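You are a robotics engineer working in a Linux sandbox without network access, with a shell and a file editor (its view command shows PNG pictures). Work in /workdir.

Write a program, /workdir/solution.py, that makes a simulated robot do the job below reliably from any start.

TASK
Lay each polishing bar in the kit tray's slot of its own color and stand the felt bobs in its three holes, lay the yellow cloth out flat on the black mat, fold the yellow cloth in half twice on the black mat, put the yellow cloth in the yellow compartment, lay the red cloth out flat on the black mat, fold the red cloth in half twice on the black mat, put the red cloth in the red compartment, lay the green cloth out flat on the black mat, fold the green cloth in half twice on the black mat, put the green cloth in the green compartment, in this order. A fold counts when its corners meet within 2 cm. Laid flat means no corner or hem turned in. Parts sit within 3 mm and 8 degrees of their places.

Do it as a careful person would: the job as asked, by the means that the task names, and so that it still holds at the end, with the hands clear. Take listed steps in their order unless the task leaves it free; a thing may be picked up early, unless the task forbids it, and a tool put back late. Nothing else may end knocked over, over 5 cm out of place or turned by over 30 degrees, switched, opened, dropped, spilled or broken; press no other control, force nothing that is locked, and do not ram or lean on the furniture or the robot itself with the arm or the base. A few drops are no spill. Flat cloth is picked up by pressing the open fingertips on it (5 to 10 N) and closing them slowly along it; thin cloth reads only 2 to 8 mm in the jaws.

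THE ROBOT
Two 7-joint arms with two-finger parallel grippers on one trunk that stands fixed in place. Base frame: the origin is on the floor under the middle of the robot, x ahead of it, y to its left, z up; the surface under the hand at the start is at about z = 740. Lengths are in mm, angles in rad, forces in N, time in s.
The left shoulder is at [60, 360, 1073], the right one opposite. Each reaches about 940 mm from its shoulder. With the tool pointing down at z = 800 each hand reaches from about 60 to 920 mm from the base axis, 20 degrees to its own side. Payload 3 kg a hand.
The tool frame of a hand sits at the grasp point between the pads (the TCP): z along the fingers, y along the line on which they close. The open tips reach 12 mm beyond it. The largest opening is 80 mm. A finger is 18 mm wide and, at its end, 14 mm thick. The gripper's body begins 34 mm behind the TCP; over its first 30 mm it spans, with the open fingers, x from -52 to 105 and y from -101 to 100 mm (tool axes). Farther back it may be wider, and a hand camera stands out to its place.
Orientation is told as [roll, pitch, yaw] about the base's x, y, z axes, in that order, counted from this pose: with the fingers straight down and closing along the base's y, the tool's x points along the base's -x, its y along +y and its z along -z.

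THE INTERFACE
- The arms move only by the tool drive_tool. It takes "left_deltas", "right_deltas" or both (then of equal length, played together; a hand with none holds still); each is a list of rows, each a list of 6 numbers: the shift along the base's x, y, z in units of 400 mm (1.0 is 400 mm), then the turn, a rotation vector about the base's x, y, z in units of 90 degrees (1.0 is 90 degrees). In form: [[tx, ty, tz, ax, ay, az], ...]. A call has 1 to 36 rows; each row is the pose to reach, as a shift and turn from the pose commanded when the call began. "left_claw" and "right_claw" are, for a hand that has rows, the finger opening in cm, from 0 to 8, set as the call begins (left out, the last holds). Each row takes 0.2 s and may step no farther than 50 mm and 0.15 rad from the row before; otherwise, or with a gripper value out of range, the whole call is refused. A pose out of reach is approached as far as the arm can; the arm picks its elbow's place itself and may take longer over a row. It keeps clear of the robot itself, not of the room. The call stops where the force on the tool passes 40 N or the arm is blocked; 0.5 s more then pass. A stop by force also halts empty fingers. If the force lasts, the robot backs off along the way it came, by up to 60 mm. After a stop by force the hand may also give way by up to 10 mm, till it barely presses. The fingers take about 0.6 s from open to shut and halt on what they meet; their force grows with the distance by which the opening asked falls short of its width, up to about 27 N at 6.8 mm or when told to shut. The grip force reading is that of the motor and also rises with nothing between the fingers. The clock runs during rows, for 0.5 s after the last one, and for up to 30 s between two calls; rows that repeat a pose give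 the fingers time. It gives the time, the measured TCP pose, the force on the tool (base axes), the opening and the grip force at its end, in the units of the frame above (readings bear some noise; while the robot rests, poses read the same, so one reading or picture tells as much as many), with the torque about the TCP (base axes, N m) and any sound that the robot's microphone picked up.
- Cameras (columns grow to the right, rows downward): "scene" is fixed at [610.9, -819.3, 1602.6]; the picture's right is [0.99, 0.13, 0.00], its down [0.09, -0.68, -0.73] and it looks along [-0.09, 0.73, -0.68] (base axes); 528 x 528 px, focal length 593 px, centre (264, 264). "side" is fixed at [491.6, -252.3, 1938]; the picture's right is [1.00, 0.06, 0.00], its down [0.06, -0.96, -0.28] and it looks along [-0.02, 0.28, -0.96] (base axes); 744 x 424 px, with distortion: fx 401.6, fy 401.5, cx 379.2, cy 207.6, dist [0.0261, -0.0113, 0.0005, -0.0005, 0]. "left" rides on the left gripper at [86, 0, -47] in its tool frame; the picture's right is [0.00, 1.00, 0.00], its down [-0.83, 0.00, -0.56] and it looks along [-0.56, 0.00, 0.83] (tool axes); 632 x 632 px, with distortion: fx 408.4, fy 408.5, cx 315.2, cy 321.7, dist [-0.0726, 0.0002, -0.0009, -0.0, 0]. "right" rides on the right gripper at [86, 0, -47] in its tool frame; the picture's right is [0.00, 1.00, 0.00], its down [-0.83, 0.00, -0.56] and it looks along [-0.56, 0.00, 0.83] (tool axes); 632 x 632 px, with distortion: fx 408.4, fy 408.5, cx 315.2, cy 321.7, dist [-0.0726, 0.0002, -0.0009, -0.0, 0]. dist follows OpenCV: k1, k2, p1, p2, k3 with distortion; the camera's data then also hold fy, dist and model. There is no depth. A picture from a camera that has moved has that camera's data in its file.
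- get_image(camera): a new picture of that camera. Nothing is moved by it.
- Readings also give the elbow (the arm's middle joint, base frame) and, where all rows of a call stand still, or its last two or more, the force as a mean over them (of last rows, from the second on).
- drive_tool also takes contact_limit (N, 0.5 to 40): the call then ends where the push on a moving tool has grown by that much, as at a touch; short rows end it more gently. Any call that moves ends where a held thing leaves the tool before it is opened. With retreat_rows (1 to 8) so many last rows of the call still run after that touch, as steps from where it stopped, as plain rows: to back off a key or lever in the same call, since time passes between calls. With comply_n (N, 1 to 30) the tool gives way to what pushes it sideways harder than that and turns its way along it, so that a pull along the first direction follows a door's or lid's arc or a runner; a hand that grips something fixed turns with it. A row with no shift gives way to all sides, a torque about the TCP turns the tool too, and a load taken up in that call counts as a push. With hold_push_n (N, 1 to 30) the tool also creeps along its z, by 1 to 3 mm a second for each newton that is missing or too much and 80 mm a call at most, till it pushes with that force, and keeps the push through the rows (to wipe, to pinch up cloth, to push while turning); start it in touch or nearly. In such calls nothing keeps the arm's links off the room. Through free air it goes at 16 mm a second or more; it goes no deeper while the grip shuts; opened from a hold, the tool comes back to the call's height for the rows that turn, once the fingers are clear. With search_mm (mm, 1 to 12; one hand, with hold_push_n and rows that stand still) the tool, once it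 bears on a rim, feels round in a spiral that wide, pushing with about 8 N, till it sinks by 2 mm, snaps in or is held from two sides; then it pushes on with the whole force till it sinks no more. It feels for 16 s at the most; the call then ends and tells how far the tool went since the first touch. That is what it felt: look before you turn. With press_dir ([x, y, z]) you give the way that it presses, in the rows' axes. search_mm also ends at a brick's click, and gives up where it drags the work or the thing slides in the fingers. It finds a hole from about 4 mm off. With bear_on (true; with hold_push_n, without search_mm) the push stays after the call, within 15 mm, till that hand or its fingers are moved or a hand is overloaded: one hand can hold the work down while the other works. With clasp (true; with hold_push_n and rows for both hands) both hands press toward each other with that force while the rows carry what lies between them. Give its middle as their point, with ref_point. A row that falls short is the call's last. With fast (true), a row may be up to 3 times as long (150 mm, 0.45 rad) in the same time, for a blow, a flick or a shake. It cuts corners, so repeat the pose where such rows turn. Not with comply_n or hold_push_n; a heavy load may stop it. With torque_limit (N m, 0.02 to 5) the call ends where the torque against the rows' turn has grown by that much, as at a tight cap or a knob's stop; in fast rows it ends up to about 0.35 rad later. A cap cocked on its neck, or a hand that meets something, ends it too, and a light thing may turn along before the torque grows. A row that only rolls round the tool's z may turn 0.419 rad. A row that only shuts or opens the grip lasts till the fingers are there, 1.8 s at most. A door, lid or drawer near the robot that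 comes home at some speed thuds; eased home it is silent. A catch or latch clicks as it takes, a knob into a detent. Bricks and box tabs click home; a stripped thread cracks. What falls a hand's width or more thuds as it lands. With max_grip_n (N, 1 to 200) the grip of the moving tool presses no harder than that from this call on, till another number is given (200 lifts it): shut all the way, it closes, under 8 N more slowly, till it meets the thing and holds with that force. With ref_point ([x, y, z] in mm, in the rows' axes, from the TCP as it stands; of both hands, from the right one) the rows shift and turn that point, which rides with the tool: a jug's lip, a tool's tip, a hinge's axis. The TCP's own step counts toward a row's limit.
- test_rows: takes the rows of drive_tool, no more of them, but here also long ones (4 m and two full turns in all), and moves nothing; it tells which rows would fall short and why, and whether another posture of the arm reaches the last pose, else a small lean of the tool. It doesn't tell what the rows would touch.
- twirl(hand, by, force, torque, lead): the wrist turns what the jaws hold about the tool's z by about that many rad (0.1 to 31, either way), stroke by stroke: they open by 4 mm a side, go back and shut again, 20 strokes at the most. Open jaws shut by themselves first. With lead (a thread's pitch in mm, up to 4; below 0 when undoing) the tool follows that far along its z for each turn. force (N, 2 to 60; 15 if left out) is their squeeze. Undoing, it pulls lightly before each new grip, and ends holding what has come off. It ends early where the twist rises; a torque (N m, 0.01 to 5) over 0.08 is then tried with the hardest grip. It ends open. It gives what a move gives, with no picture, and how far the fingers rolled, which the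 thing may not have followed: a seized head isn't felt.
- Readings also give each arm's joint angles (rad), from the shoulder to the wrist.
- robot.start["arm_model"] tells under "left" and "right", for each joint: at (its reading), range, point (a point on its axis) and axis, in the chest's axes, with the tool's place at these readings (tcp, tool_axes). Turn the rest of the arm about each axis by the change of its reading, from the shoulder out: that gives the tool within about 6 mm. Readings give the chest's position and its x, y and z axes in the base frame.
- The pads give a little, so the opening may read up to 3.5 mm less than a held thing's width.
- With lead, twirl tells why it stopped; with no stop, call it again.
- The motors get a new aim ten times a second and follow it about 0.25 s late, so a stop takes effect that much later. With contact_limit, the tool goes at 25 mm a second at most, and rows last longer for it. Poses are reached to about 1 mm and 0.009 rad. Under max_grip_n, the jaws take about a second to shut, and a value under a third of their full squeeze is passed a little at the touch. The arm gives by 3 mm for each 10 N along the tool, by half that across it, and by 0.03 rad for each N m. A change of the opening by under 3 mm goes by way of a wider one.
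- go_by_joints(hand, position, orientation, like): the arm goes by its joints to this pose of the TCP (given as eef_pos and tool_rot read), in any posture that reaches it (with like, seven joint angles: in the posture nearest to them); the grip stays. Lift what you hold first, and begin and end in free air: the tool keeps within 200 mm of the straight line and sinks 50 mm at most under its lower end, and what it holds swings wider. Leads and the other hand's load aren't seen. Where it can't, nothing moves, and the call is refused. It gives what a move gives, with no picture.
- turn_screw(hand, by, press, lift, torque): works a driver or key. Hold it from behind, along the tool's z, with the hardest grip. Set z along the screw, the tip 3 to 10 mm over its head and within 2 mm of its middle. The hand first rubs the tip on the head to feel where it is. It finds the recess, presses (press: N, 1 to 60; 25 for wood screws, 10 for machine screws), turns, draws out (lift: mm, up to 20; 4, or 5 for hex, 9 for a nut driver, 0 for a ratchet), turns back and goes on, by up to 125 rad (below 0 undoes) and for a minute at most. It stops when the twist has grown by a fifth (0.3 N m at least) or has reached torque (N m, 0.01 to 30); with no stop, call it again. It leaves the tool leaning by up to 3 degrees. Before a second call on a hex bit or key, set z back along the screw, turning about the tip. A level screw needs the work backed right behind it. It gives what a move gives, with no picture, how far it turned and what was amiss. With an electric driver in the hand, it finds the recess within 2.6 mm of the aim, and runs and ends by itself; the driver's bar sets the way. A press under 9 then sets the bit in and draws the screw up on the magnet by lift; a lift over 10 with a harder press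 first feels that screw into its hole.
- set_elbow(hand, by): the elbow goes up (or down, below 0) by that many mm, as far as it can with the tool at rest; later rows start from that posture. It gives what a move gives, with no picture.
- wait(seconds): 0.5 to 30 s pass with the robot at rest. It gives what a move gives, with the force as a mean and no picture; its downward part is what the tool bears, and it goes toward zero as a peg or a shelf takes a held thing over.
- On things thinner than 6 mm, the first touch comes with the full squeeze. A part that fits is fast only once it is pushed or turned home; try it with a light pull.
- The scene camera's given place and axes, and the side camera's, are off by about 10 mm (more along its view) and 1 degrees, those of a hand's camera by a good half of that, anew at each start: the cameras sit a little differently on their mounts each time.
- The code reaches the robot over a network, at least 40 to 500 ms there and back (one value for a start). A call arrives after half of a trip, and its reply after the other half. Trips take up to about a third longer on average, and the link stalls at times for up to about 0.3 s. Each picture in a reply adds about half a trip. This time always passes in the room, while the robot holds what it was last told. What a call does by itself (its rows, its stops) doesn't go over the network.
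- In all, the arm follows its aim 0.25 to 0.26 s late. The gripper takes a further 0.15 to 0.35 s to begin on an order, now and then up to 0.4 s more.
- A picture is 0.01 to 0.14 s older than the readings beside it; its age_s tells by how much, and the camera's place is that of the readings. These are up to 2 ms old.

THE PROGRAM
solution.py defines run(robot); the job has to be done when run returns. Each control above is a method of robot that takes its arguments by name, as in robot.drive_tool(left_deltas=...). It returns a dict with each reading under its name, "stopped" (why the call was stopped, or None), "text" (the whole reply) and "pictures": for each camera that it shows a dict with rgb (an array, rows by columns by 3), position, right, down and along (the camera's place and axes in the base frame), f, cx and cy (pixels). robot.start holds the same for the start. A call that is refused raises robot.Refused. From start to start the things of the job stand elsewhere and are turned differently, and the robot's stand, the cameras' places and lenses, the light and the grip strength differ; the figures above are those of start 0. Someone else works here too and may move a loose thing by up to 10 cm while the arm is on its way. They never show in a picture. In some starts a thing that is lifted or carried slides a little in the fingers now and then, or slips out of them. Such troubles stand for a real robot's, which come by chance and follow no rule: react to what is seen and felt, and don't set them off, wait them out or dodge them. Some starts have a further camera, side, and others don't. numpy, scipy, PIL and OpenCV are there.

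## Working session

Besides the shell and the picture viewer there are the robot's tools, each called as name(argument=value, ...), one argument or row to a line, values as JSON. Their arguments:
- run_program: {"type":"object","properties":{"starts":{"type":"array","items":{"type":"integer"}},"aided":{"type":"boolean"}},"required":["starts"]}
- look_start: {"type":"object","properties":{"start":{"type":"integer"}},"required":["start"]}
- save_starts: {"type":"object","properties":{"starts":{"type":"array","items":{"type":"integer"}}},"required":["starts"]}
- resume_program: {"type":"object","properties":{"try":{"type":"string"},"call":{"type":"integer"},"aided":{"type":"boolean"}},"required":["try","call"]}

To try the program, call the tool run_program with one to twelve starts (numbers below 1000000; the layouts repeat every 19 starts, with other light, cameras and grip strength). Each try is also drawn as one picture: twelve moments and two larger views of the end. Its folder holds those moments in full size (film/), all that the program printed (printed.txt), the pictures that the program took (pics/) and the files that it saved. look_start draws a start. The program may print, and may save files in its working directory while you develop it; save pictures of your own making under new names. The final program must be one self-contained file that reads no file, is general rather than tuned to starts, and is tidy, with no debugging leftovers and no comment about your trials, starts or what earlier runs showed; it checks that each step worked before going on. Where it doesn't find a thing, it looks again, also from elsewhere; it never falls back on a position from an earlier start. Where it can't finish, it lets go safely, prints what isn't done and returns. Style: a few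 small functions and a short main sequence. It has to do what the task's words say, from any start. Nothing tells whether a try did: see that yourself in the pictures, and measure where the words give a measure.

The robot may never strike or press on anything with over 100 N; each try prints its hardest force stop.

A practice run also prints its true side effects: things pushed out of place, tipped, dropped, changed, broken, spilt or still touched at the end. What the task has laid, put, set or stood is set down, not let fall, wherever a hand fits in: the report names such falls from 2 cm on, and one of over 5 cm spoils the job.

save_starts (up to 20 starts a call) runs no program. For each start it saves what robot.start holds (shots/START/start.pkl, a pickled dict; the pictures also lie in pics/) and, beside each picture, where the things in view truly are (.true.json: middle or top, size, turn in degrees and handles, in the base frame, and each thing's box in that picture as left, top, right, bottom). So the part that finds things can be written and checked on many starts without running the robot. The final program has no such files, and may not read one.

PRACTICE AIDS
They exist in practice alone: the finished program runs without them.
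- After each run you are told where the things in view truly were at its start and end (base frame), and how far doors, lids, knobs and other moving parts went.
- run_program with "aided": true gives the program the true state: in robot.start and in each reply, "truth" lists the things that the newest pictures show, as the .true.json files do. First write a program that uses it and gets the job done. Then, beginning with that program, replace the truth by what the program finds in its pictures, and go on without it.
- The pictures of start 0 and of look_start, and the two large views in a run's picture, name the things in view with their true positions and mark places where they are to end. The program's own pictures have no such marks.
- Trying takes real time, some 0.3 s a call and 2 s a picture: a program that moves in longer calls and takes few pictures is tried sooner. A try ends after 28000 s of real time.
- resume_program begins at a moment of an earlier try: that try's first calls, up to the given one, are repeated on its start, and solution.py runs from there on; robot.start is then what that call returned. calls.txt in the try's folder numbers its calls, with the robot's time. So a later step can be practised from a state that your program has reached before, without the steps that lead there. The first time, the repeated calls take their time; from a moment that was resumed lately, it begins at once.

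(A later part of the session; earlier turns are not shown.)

View /workdir/tmp/m1.png

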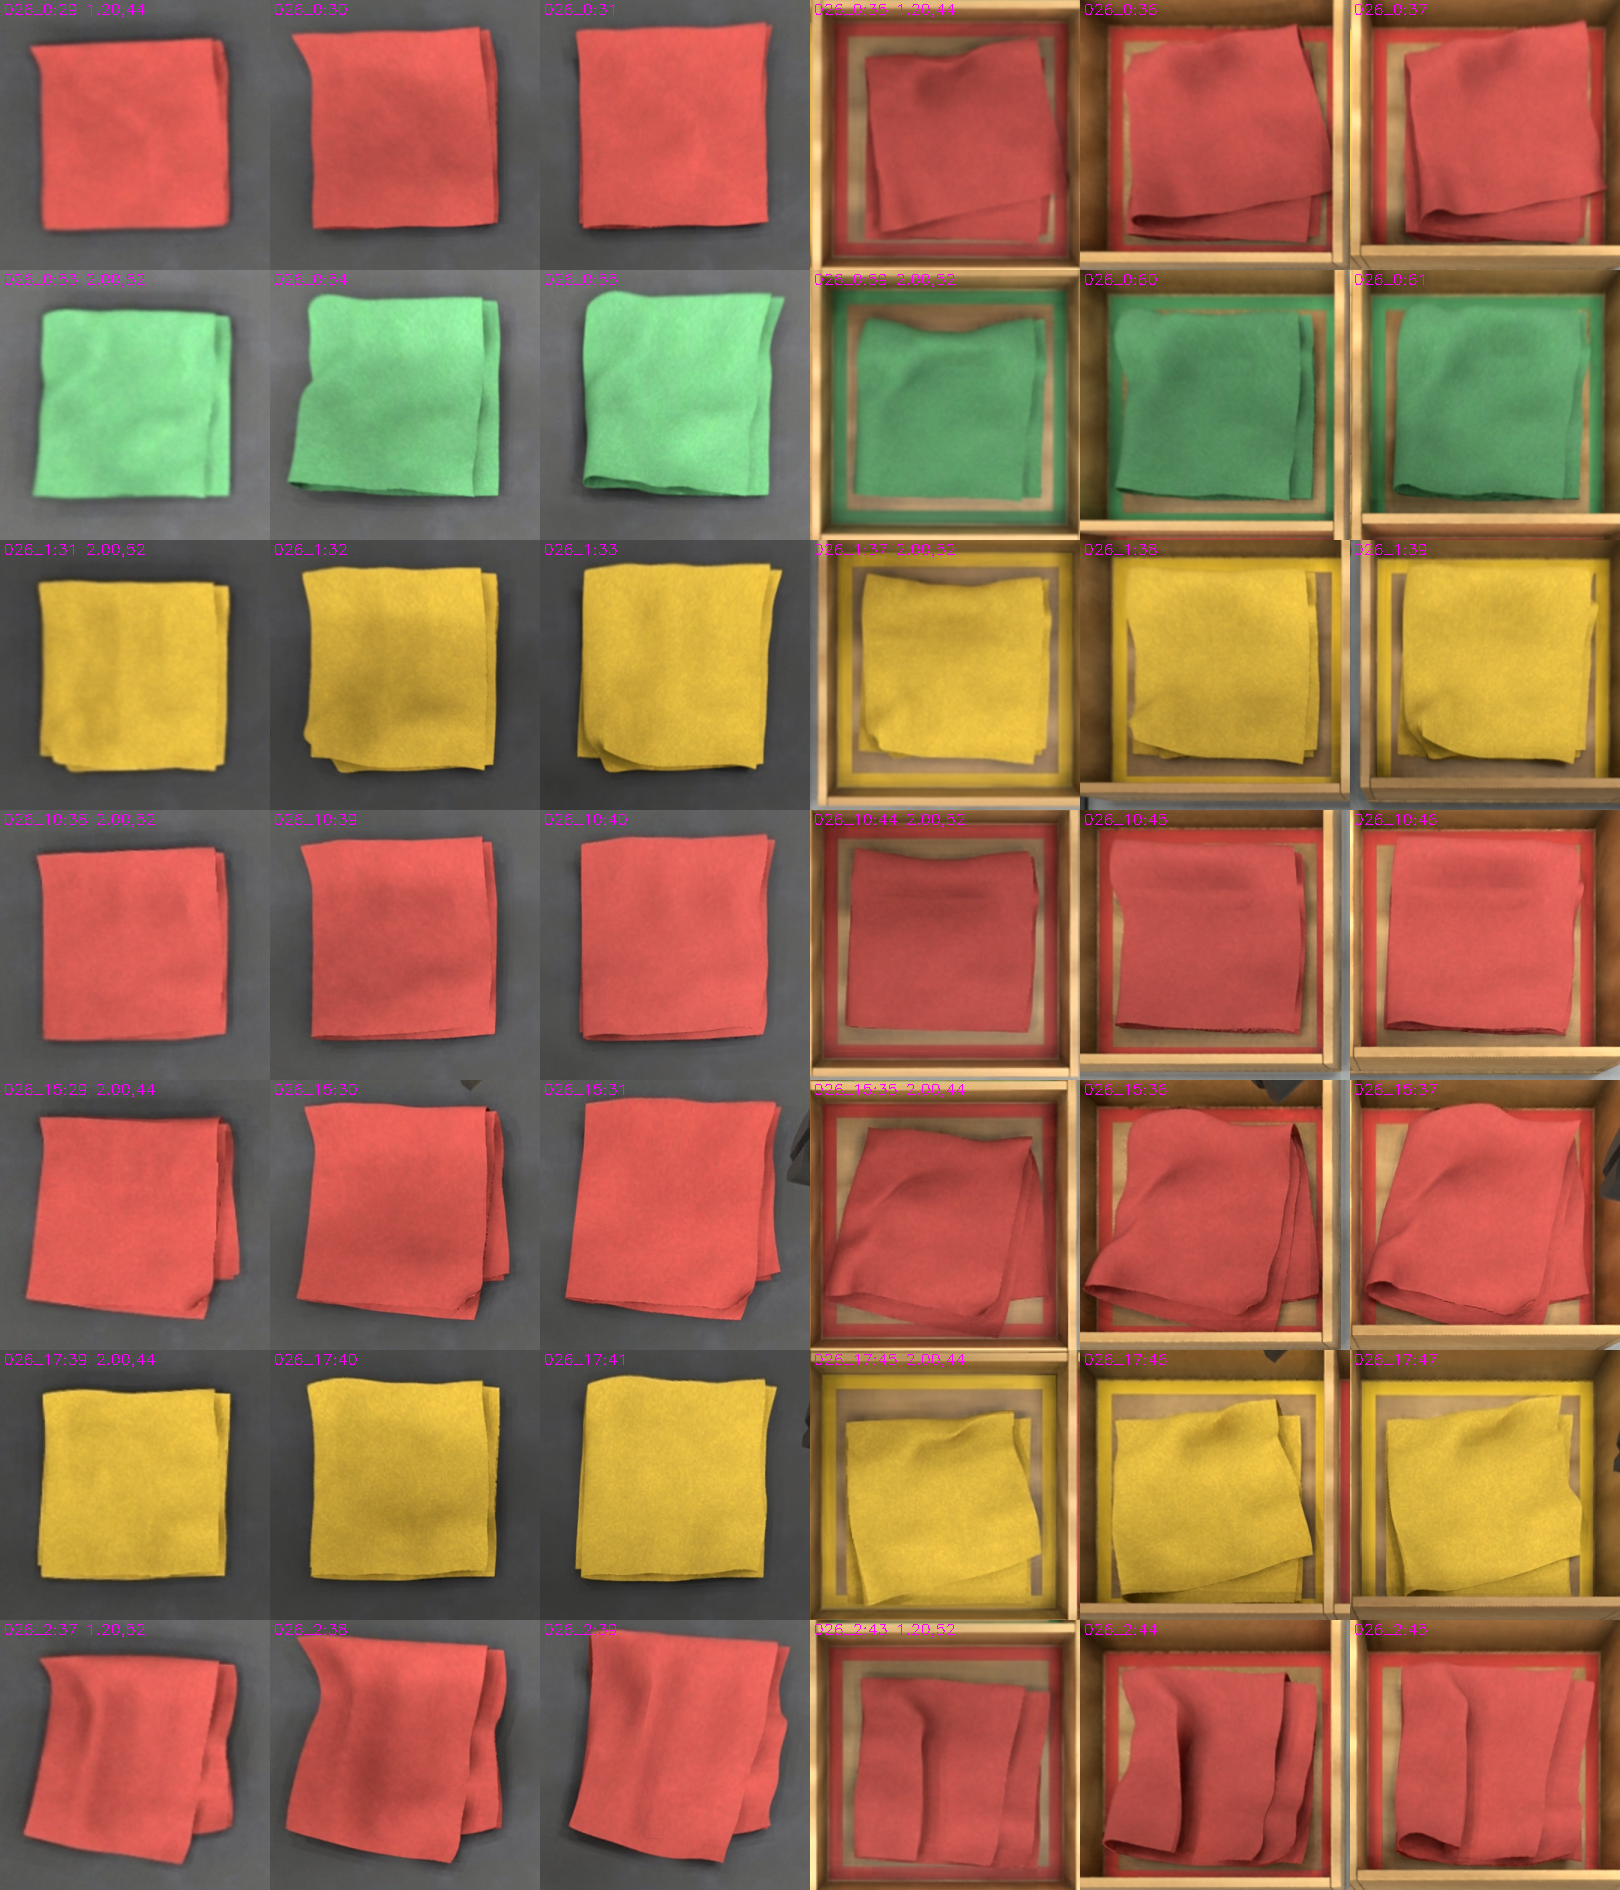

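View /workdir/tmp/m2.png

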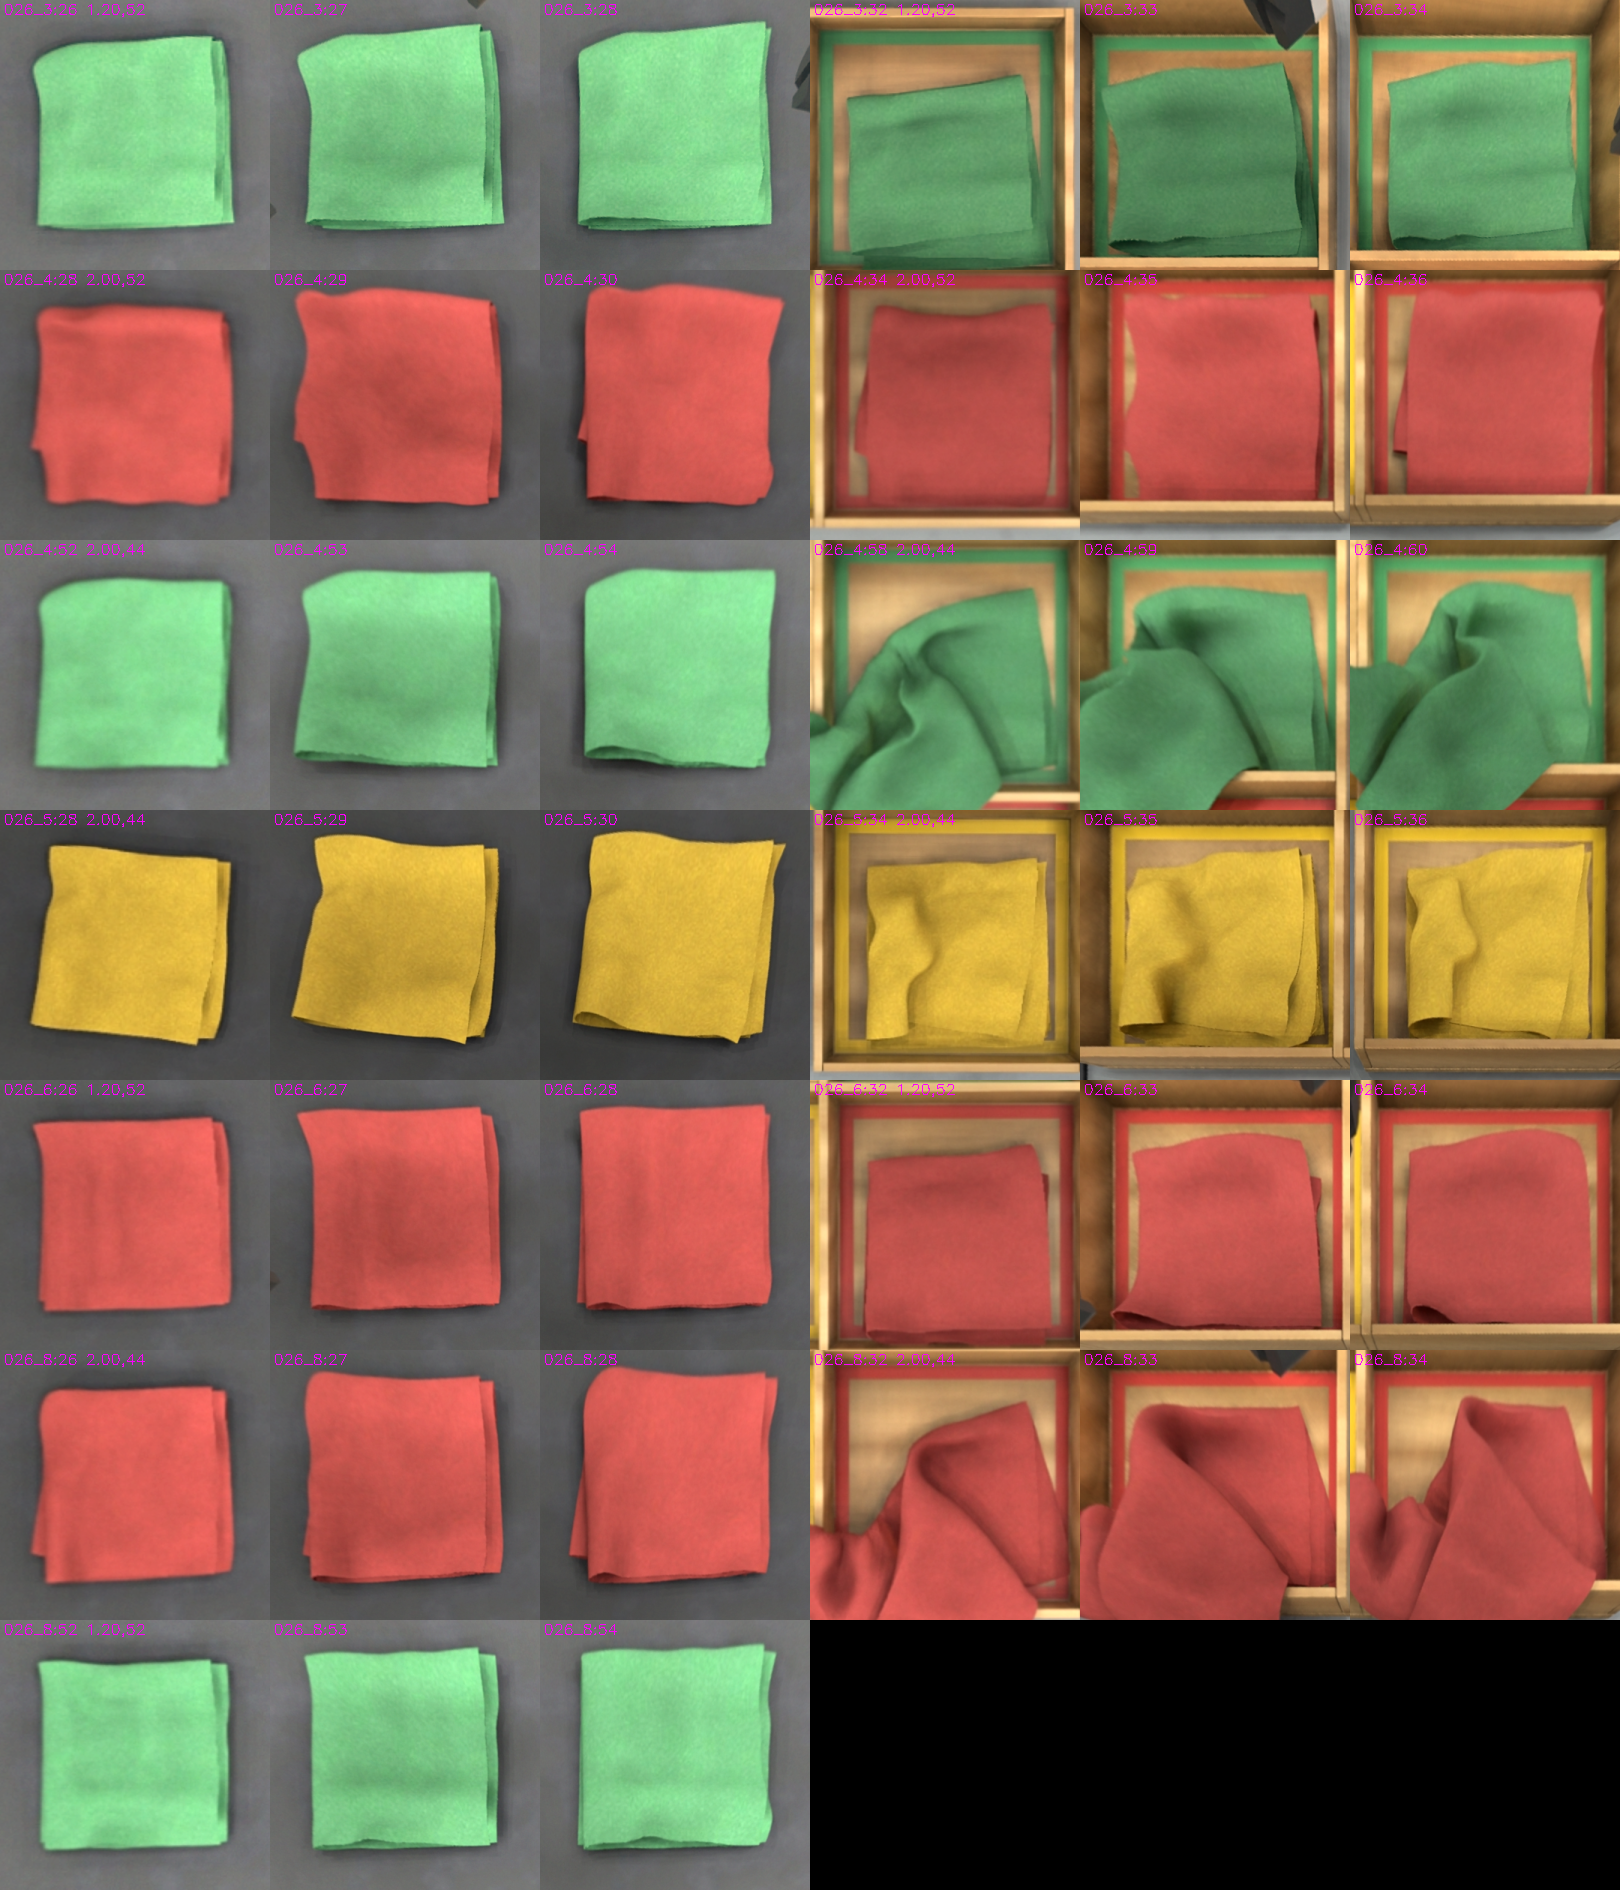

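```bash
cd /workdir && cat build.sh && wc -l src/*.py exp/e16.py dev.py && cat src/a_core.py
```

```text
#!/bin/bash
# build.sh EXPERIMENT.py -> solution.py with dev helpers;  build.sh -> final
cd /workdir
if [ -z "$1" ]; then cat src/[a-z]_*.py > solution.py; else cat src/[a-y]_*.py dev.py "$1" > solution.py; fi
python3 -m py_compile solution.py && wc -l solution.py
  286 src/a_core.py
   93 src/b_mat.py
  309 src/c_parts.py
  402 src/d_spread.py
  145 src/e_fold.py
   43 src/f_steps.py
   23 src/z_main.py
   35 exp/e16.py
   51 dev.py
 1387 total
"""Pack a polishing kit: bars into slots, bobs into holes, three cloths spread, folded and put away."""
from collections import namedtuple
from itertools import combinations, product

import cv2
import numpy as np
from scipy.ndimage import gaussian_filter1d, map_coordinates
from scipy.optimize import least_squares
from scipy.signal import find_peaks
from scipy.spatial.distance import cdist
from scipy.spatial.transform import Rotation
from scipy.stats import siegelslopes

PI = np.pi
HANDS = ("left", "right")
SIDE = {"left": 1, "right": -1}
OTHER = {"left": "right", "right": "left"}
UP = np.array([0.0, 0.0, 1.0])
TIP = 12.0  # the fingertips reach this far beyond the TCP
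COLOURS = {  # ranges of hue and saturation
    "white": (-120, 240, 0.0, 0.24), "blue": (200, 235, 0.3, 1.0), "brown": (11, 26, 0.35, 1.0),
    "yellow": (38.5, 66, 0.58, 1.0), "red": (-25, 10.5, 0.35, 1.0), "green": (100, 160, 0.22, 1.0),
}


class Trouble(Exception):
    """A step did not work."""


# ---------------------------------------------------------------- geometry

def vec(*values):
    return np.array(values, float)


def at(point, z):
    return vec(point[0], point[1], z)


def norm(v):
    return float(np.linalg.norm(v))


def unit(v):
    return v / max(norm(v), 1e-9)


def heading(angle):
    return vec(np.cos(angle), np.sin(angle), 0)


def bearing(v):
    return float(np.arctan2(v[1], v[0]))


def wrap(angle, period=2 * PI, about=0.0):
    return (angle - about + period / 2) % period - period / 2 + about


def spin(rotvec):
    return Rotation.from_rotvec(rotvec).as_matrix()


def tool(yaw=0.0, pitch=0.0, roll=0.0):
    """Tool axes as columns; with no angles the fingers point down and close along y."""
    return Rotation.from_euler("xyz", [roll, pitch, yaw]).as_matrix() @ np.diag([-1.0, 1.0, -1.0])


def outward(hand, turn=0.0, pitch=0.0):
    """Tool axes with the camera on the hand's own side; pitch -pi/2 points it at the other hand."""
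    return tool(-SIDE[hand] * PI / 2 + turn, pitch)


# ---------------------------------------------------------------- pictures

class Picture:
    """A hand camera's picture with its corrected pose and neutral colours."""

    def __init__(self, data, place, mount, gains):
        self.rgb = data["rgb"].astype(np.float32) * gains.astype(np.float32)
        self.lens = np.array([[data["f"], 0, data["cx"]], [0, data.get("fy", data["f"]), data["cy"]], [0, 0, 1.0]])
        self.dist = np.array(data.get("dist", np.zeros(5)), float)
        axes = np.column_stack([data["right"], data["down"], data["along"]])
        self.given = place, Rotation.from_matrix(axes).as_matrix()
        self.remount(mount)

    def remount(self, mount):
        self.eye = self.given[0] + self.given[1] @ mount[:3]
        self.axes = self.given[1] @ spin(mount[3:])

    def project(self, points):
        local = (np.asarray(points, float) - self.eye) @ self.axes
        depth = np.maximum(local[..., 2], 1e-3)
        x, y = np.clip(local[..., 0] / depth, -1.5, 1.5), np.clip(local[..., 1] / depth, -1.5, 1.5)
        k1, k2, p1, p2, k3 = self.dist
        r2 = x * x + y * y
        radial = 1 + r2 * (k1 + r2 * (k2 + r2 * k3))
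        u = x * radial + 2 * p1 * x * y + p2 * (r2 + 2 * x * x)
        v = y * radial + 2 * p2 * x * y + p1 * (r2 + 2 * y * y)
        return np.stack([u, v], -1) * np.diag(self.lens)[:2] + self.lens[:2, 2]

    def rays(self, pixels):
        flat = cv2.undistortPoints(np.asarray(pixels, float).reshape(-1, 1, 2), self.lens, self.dist)[:, 0]
        rays = np.column_stack([flat, np.ones(len(flat))]) @ self.axes.T
        return rays / np.linalg.norm(rays, axis=1, keepdims=True)

    def on_plane(self, pixels, z):
        rays = self.rays(pixels)
        return self.eye + rays * ((z - self.eye[2]) / rays[:, 2])[:, None]

    def sees(self, points, margin=2):
        pixels = self.project(points)
        return np.all((pixels > margin) & (pixels < vec(*self.rgb.shape[1::-1]) - 1 - margin), axis=-1)

    def sample(self, points):
        """Colours at a grid of points; black where the picture does not reach."""
        pixels = self.project(points).astype(np.float32)
        return cv2.remap(self.rgb, pixels[..., 0], pixels[..., 1], cv2.INTER_LINEAR)


class Plan:
    """A picture redrawn as seen from above, for things at the height of middle; rows run along x."""

    def __init__(self, picture, middle, reach, cell=1.0):
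        self.corner, self.cell = middle - vec(reach, reach, 0), cell
        steps = np.arange(0, 2 * reach, cell)
        self.points = self.corner + np.stack(np.meshgrid(steps, steps, [0.0], indexing="ij"), -1)[:, :, 0]
        self.rgb = picture.sample(self.points)
        self.seen = picture.sees(self.points)

    def place(self, pixels):
        """Base coordinates of (column, row) pixels."""
        pixels = np.asarray(pixels, float)
        return self.corner + self.cell * np.stack([pixels[..., 1], pixels[..., 0], 0 * pixels[..., 0]], -1)


def coloured(rgb, colour):
    """Brightness where the picture has this colour, zero elsewhere."""
    hue, saturation, value = cv2.split(cv2.cvtColor(cv2.GaussianBlur(rgb, (0, 0), 0.8), cv2.COLOR_RGB2HSV))
    hue = wrap(hue, 360, 60)
    first, last, palest, deepest = COLOURS[colour]
    return value * ((first <= hue) & (hue <= last) & (palest <= saturation) & (saturation <= deepest) & (value > 14))


def patches(mask, least=20):
    """The connected parts of a mask, largest first."""
    count, labels, stats, _ = cv2.connectedComponentsWithStats(mask.astype(np.uint8))
    order = sorted(range(1, count), key=lambda i: -stats[i, cv2.CC_STAT_AREA])
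    return [labels == i for i in order if stats[i, cv2.CC_STAT_AREA] >= least]


def outline(mask):
    contours, _ = cv2.findContours(mask.astype(np.uint8), cv2.RETR_EXTERNAL, cv2.CHAIN_APPROX_NONE)
    return max(contours, key=len)[:, 0].astype(float)


def grown(mask, size):
    return cv2.dilate(mask.astype(np.uint8), cv2.getStructuringElement(cv2.MORPH_ELLIPSE, (size | 1, size | 1))) > 0


def opened(mask, size):
    return grown(~grown(~mask, size), size)


def box_round(points):
    """Middle, length, width and bearing of the smallest rectangle round points on a level."""
    (x, y), (a, b), degrees = cv2.minAreaRect(points[:, :2].astype(np.float32))
    return vec(x, y, points[0, 2]), max(a, b), min(a, b), wrap(np.radians(degrees + (a < b) * 90), PI)


def faces(plan, colour, length, width, slack):
    """Middle and bearing of each evenly lit face of this colour and size, brightest first."""
    light, found = coloured(plan.rgb, colour), []
    peaks = cv2.GaussianBlur(light, (0, 0), 2.5 / plan.cell)
    for _ in range(25):
        spot = np.unravel_index(peaks.argmax(), peaks.shape)
        if peaks[spot] < 45:
            break
        for share in (0.88, 0.8):
            labels = cv2.connectedComponents(opened(light > share * peaks[spot], 5).astype(np.uint8))[1]
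            face = (labels == labels[spot]) & (labels > 0)
            if face.any():
                middle, long, short, yaw = box_round(plan.place(outline(face)))
                full = face.sum() * plan.cell ** 2 > 0.7 * long * short
                if full and max(abs(long - length), abs(short - width)) < slack:
                    found.append((middle, yaw))
                    break
        face[spot] = True
        peaks[grown(face, int(12 / plan.cell))] = 0
    return found


def meeting(eyes, rays):
    """The point nearest to all the rays, and its greatest distance from one of them."""
    across = [np.eye(3) - np.outer(ray, ray) for ray in rays]
    point = np.linalg.lstsq(sum(across), sum(a @ eye for a, eye in zip(across, eyes)), rcond=None)[0]
    return point, max(norm(a @ (point - eye)) for a, eye in zip(across, eyes))


# ---------------------------------------------------------------- the robot

class Rig:
    """The robot, driven by poses in the base frame, with calibrated hand cameras."""

    def __init__(self, robot):
        self.robot, self.state = robot, robot.start
        self.mount = {hand: np.zeros(6) for hand in HANDS}
        self.gains = {hand: np.ones(3) for hand in HANDS}
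        self.camera, self.tray = {}, None
        for hand in HANDS:
            data, axes = robot.start["pictures"][hand], self.axes(hand)
            self.camera[hand] = (data["position"] - self.tcp(hand)) @ axes, data["along"] @ axes

    def tcp(self, hand):
        return vec(*self.state[hand + "_eef_pos"])

    def axes(self, hand):
        return tool(*self.state[hand + "_tool_rot"][::-1])

    def width(self, hand):
        return self.state[hand + "_width"]

    def look(self, hand):
        place = self.tcp(hand) + self.axes(hand) @ self.camera[hand][0]
        return Picture(self.robot.get_image(camera=hand)["pictures"][hand], place, self.mount[hand], self.gains[hand])

    def viewpoint(self, hand, target, distance, axes):
        """The tool pose from which the hand's camera looks at target."""
        place, along = self.camera[hand]
        return target - axes @ (place + distance * along), axes

    def drive(self, rows, jaws=None, **options):
        """One call with rows of (shift in mm, turn in rad); tells why it was stopped, if it was."""
        for hand, steps in rows.items():
            options[hand + "_deltas"] = (np.array(steps, float) / np.repeat([400, PI / 2], 3)).tolist()
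            if jaws is not None:
                options[hand + "_claw"] = jaws / 10
        try:
            self.state = self.robot.drive_tool(**options)
        except self.robot.Refused as refusal:
            raise Trouble(f"a move was refused: {refusal}") from refusal
        return self.state["stopped"]

    def stay(self, hands, rows=1, **options):
        return self.drive({hand: np.zeros((rows, 6)) for hand in hands}, **options)

    def follow(self, ways, step=45.0, ease=False, rest=0, **options):
        """Take each hand through its (point, axes) stations in step with the other; axes may be None."""
        paths = self.interpolate(ways, step, ease, rest)
        bases = {hand: (self.tcp(hand), self.axes(hand)) for hand in ways}
        for first in range(0, max(map(len, paths.values())), 36):
            parts = {hand: path[first:first + 36] for hand, path in paths.items()}
            rows = {hand: [[*(point - bases[hand][0]), *Rotation.from_matrix(axes @ bases[hand][1].T).as_rotvec()]
                           for point, axes in part] for hand, part in parts.items()}
            if self.drive(rows, **options):
                break
            bases = {hand: part[-1] for hand, part in parts.items()}
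        return self.state["stopped"]

    def interpolate(self, ways, step, ease, rest):
        count, legs = max(map(len, ways.values())), {}
        for hand, way in ways.items():
            point, axes, legs[hand] = self.tcp(hand), self.axes(hand), []
            for goal, goal_axes in list(way) + [way[-1]] * (count - len(way)):
                goal_axes = axes if goal_axes is None else goal_axes
                legs[hand].append((point, axes, goal - point, Rotation.from_matrix(goal_axes @ axes.T).as_rotvec()))
                point, axes = goal, goal_axes
        cost = np.max([[max(norm(leg[2]) / step, norm(leg[3]) / 0.14, 1e-6) for leg in legs[hand]] for hand in ways], 0)
        ticks = np.arange(int(np.ceil(cost.sum())) + 4 * ease)
        speed = np.minimum(np.minimum(ticks + 1, len(ticks) - ticks), 5 if ease else 1)
        progress = np.interp(np.cumsum(speed) / speed.sum() * cost.sum(), np.r_[0, np.cumsum(cost)], range(count + 1))
        paths = {hand: [] for hand in ways}
        for part in np.r_[progress, [count] * rest]:
            index = min(int(part), count - 1)
            for hand in ways:
                point, axes, shift, turn = legs[hand][index]
                paths[hand].append((point + (part - index) * shift, spin((part - index) * turn) @ axes))
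        return paths

    def move(self, ways, **options):
        """Like follow, for free air: being stopped is trouble."""
        if self.follow(ways, **options):
            raise Trouble(self.state["stopped"])

    def go(self, hand, point, axes=None, **options):
        self.move({hand: [(point, axes)]}, **options)
```

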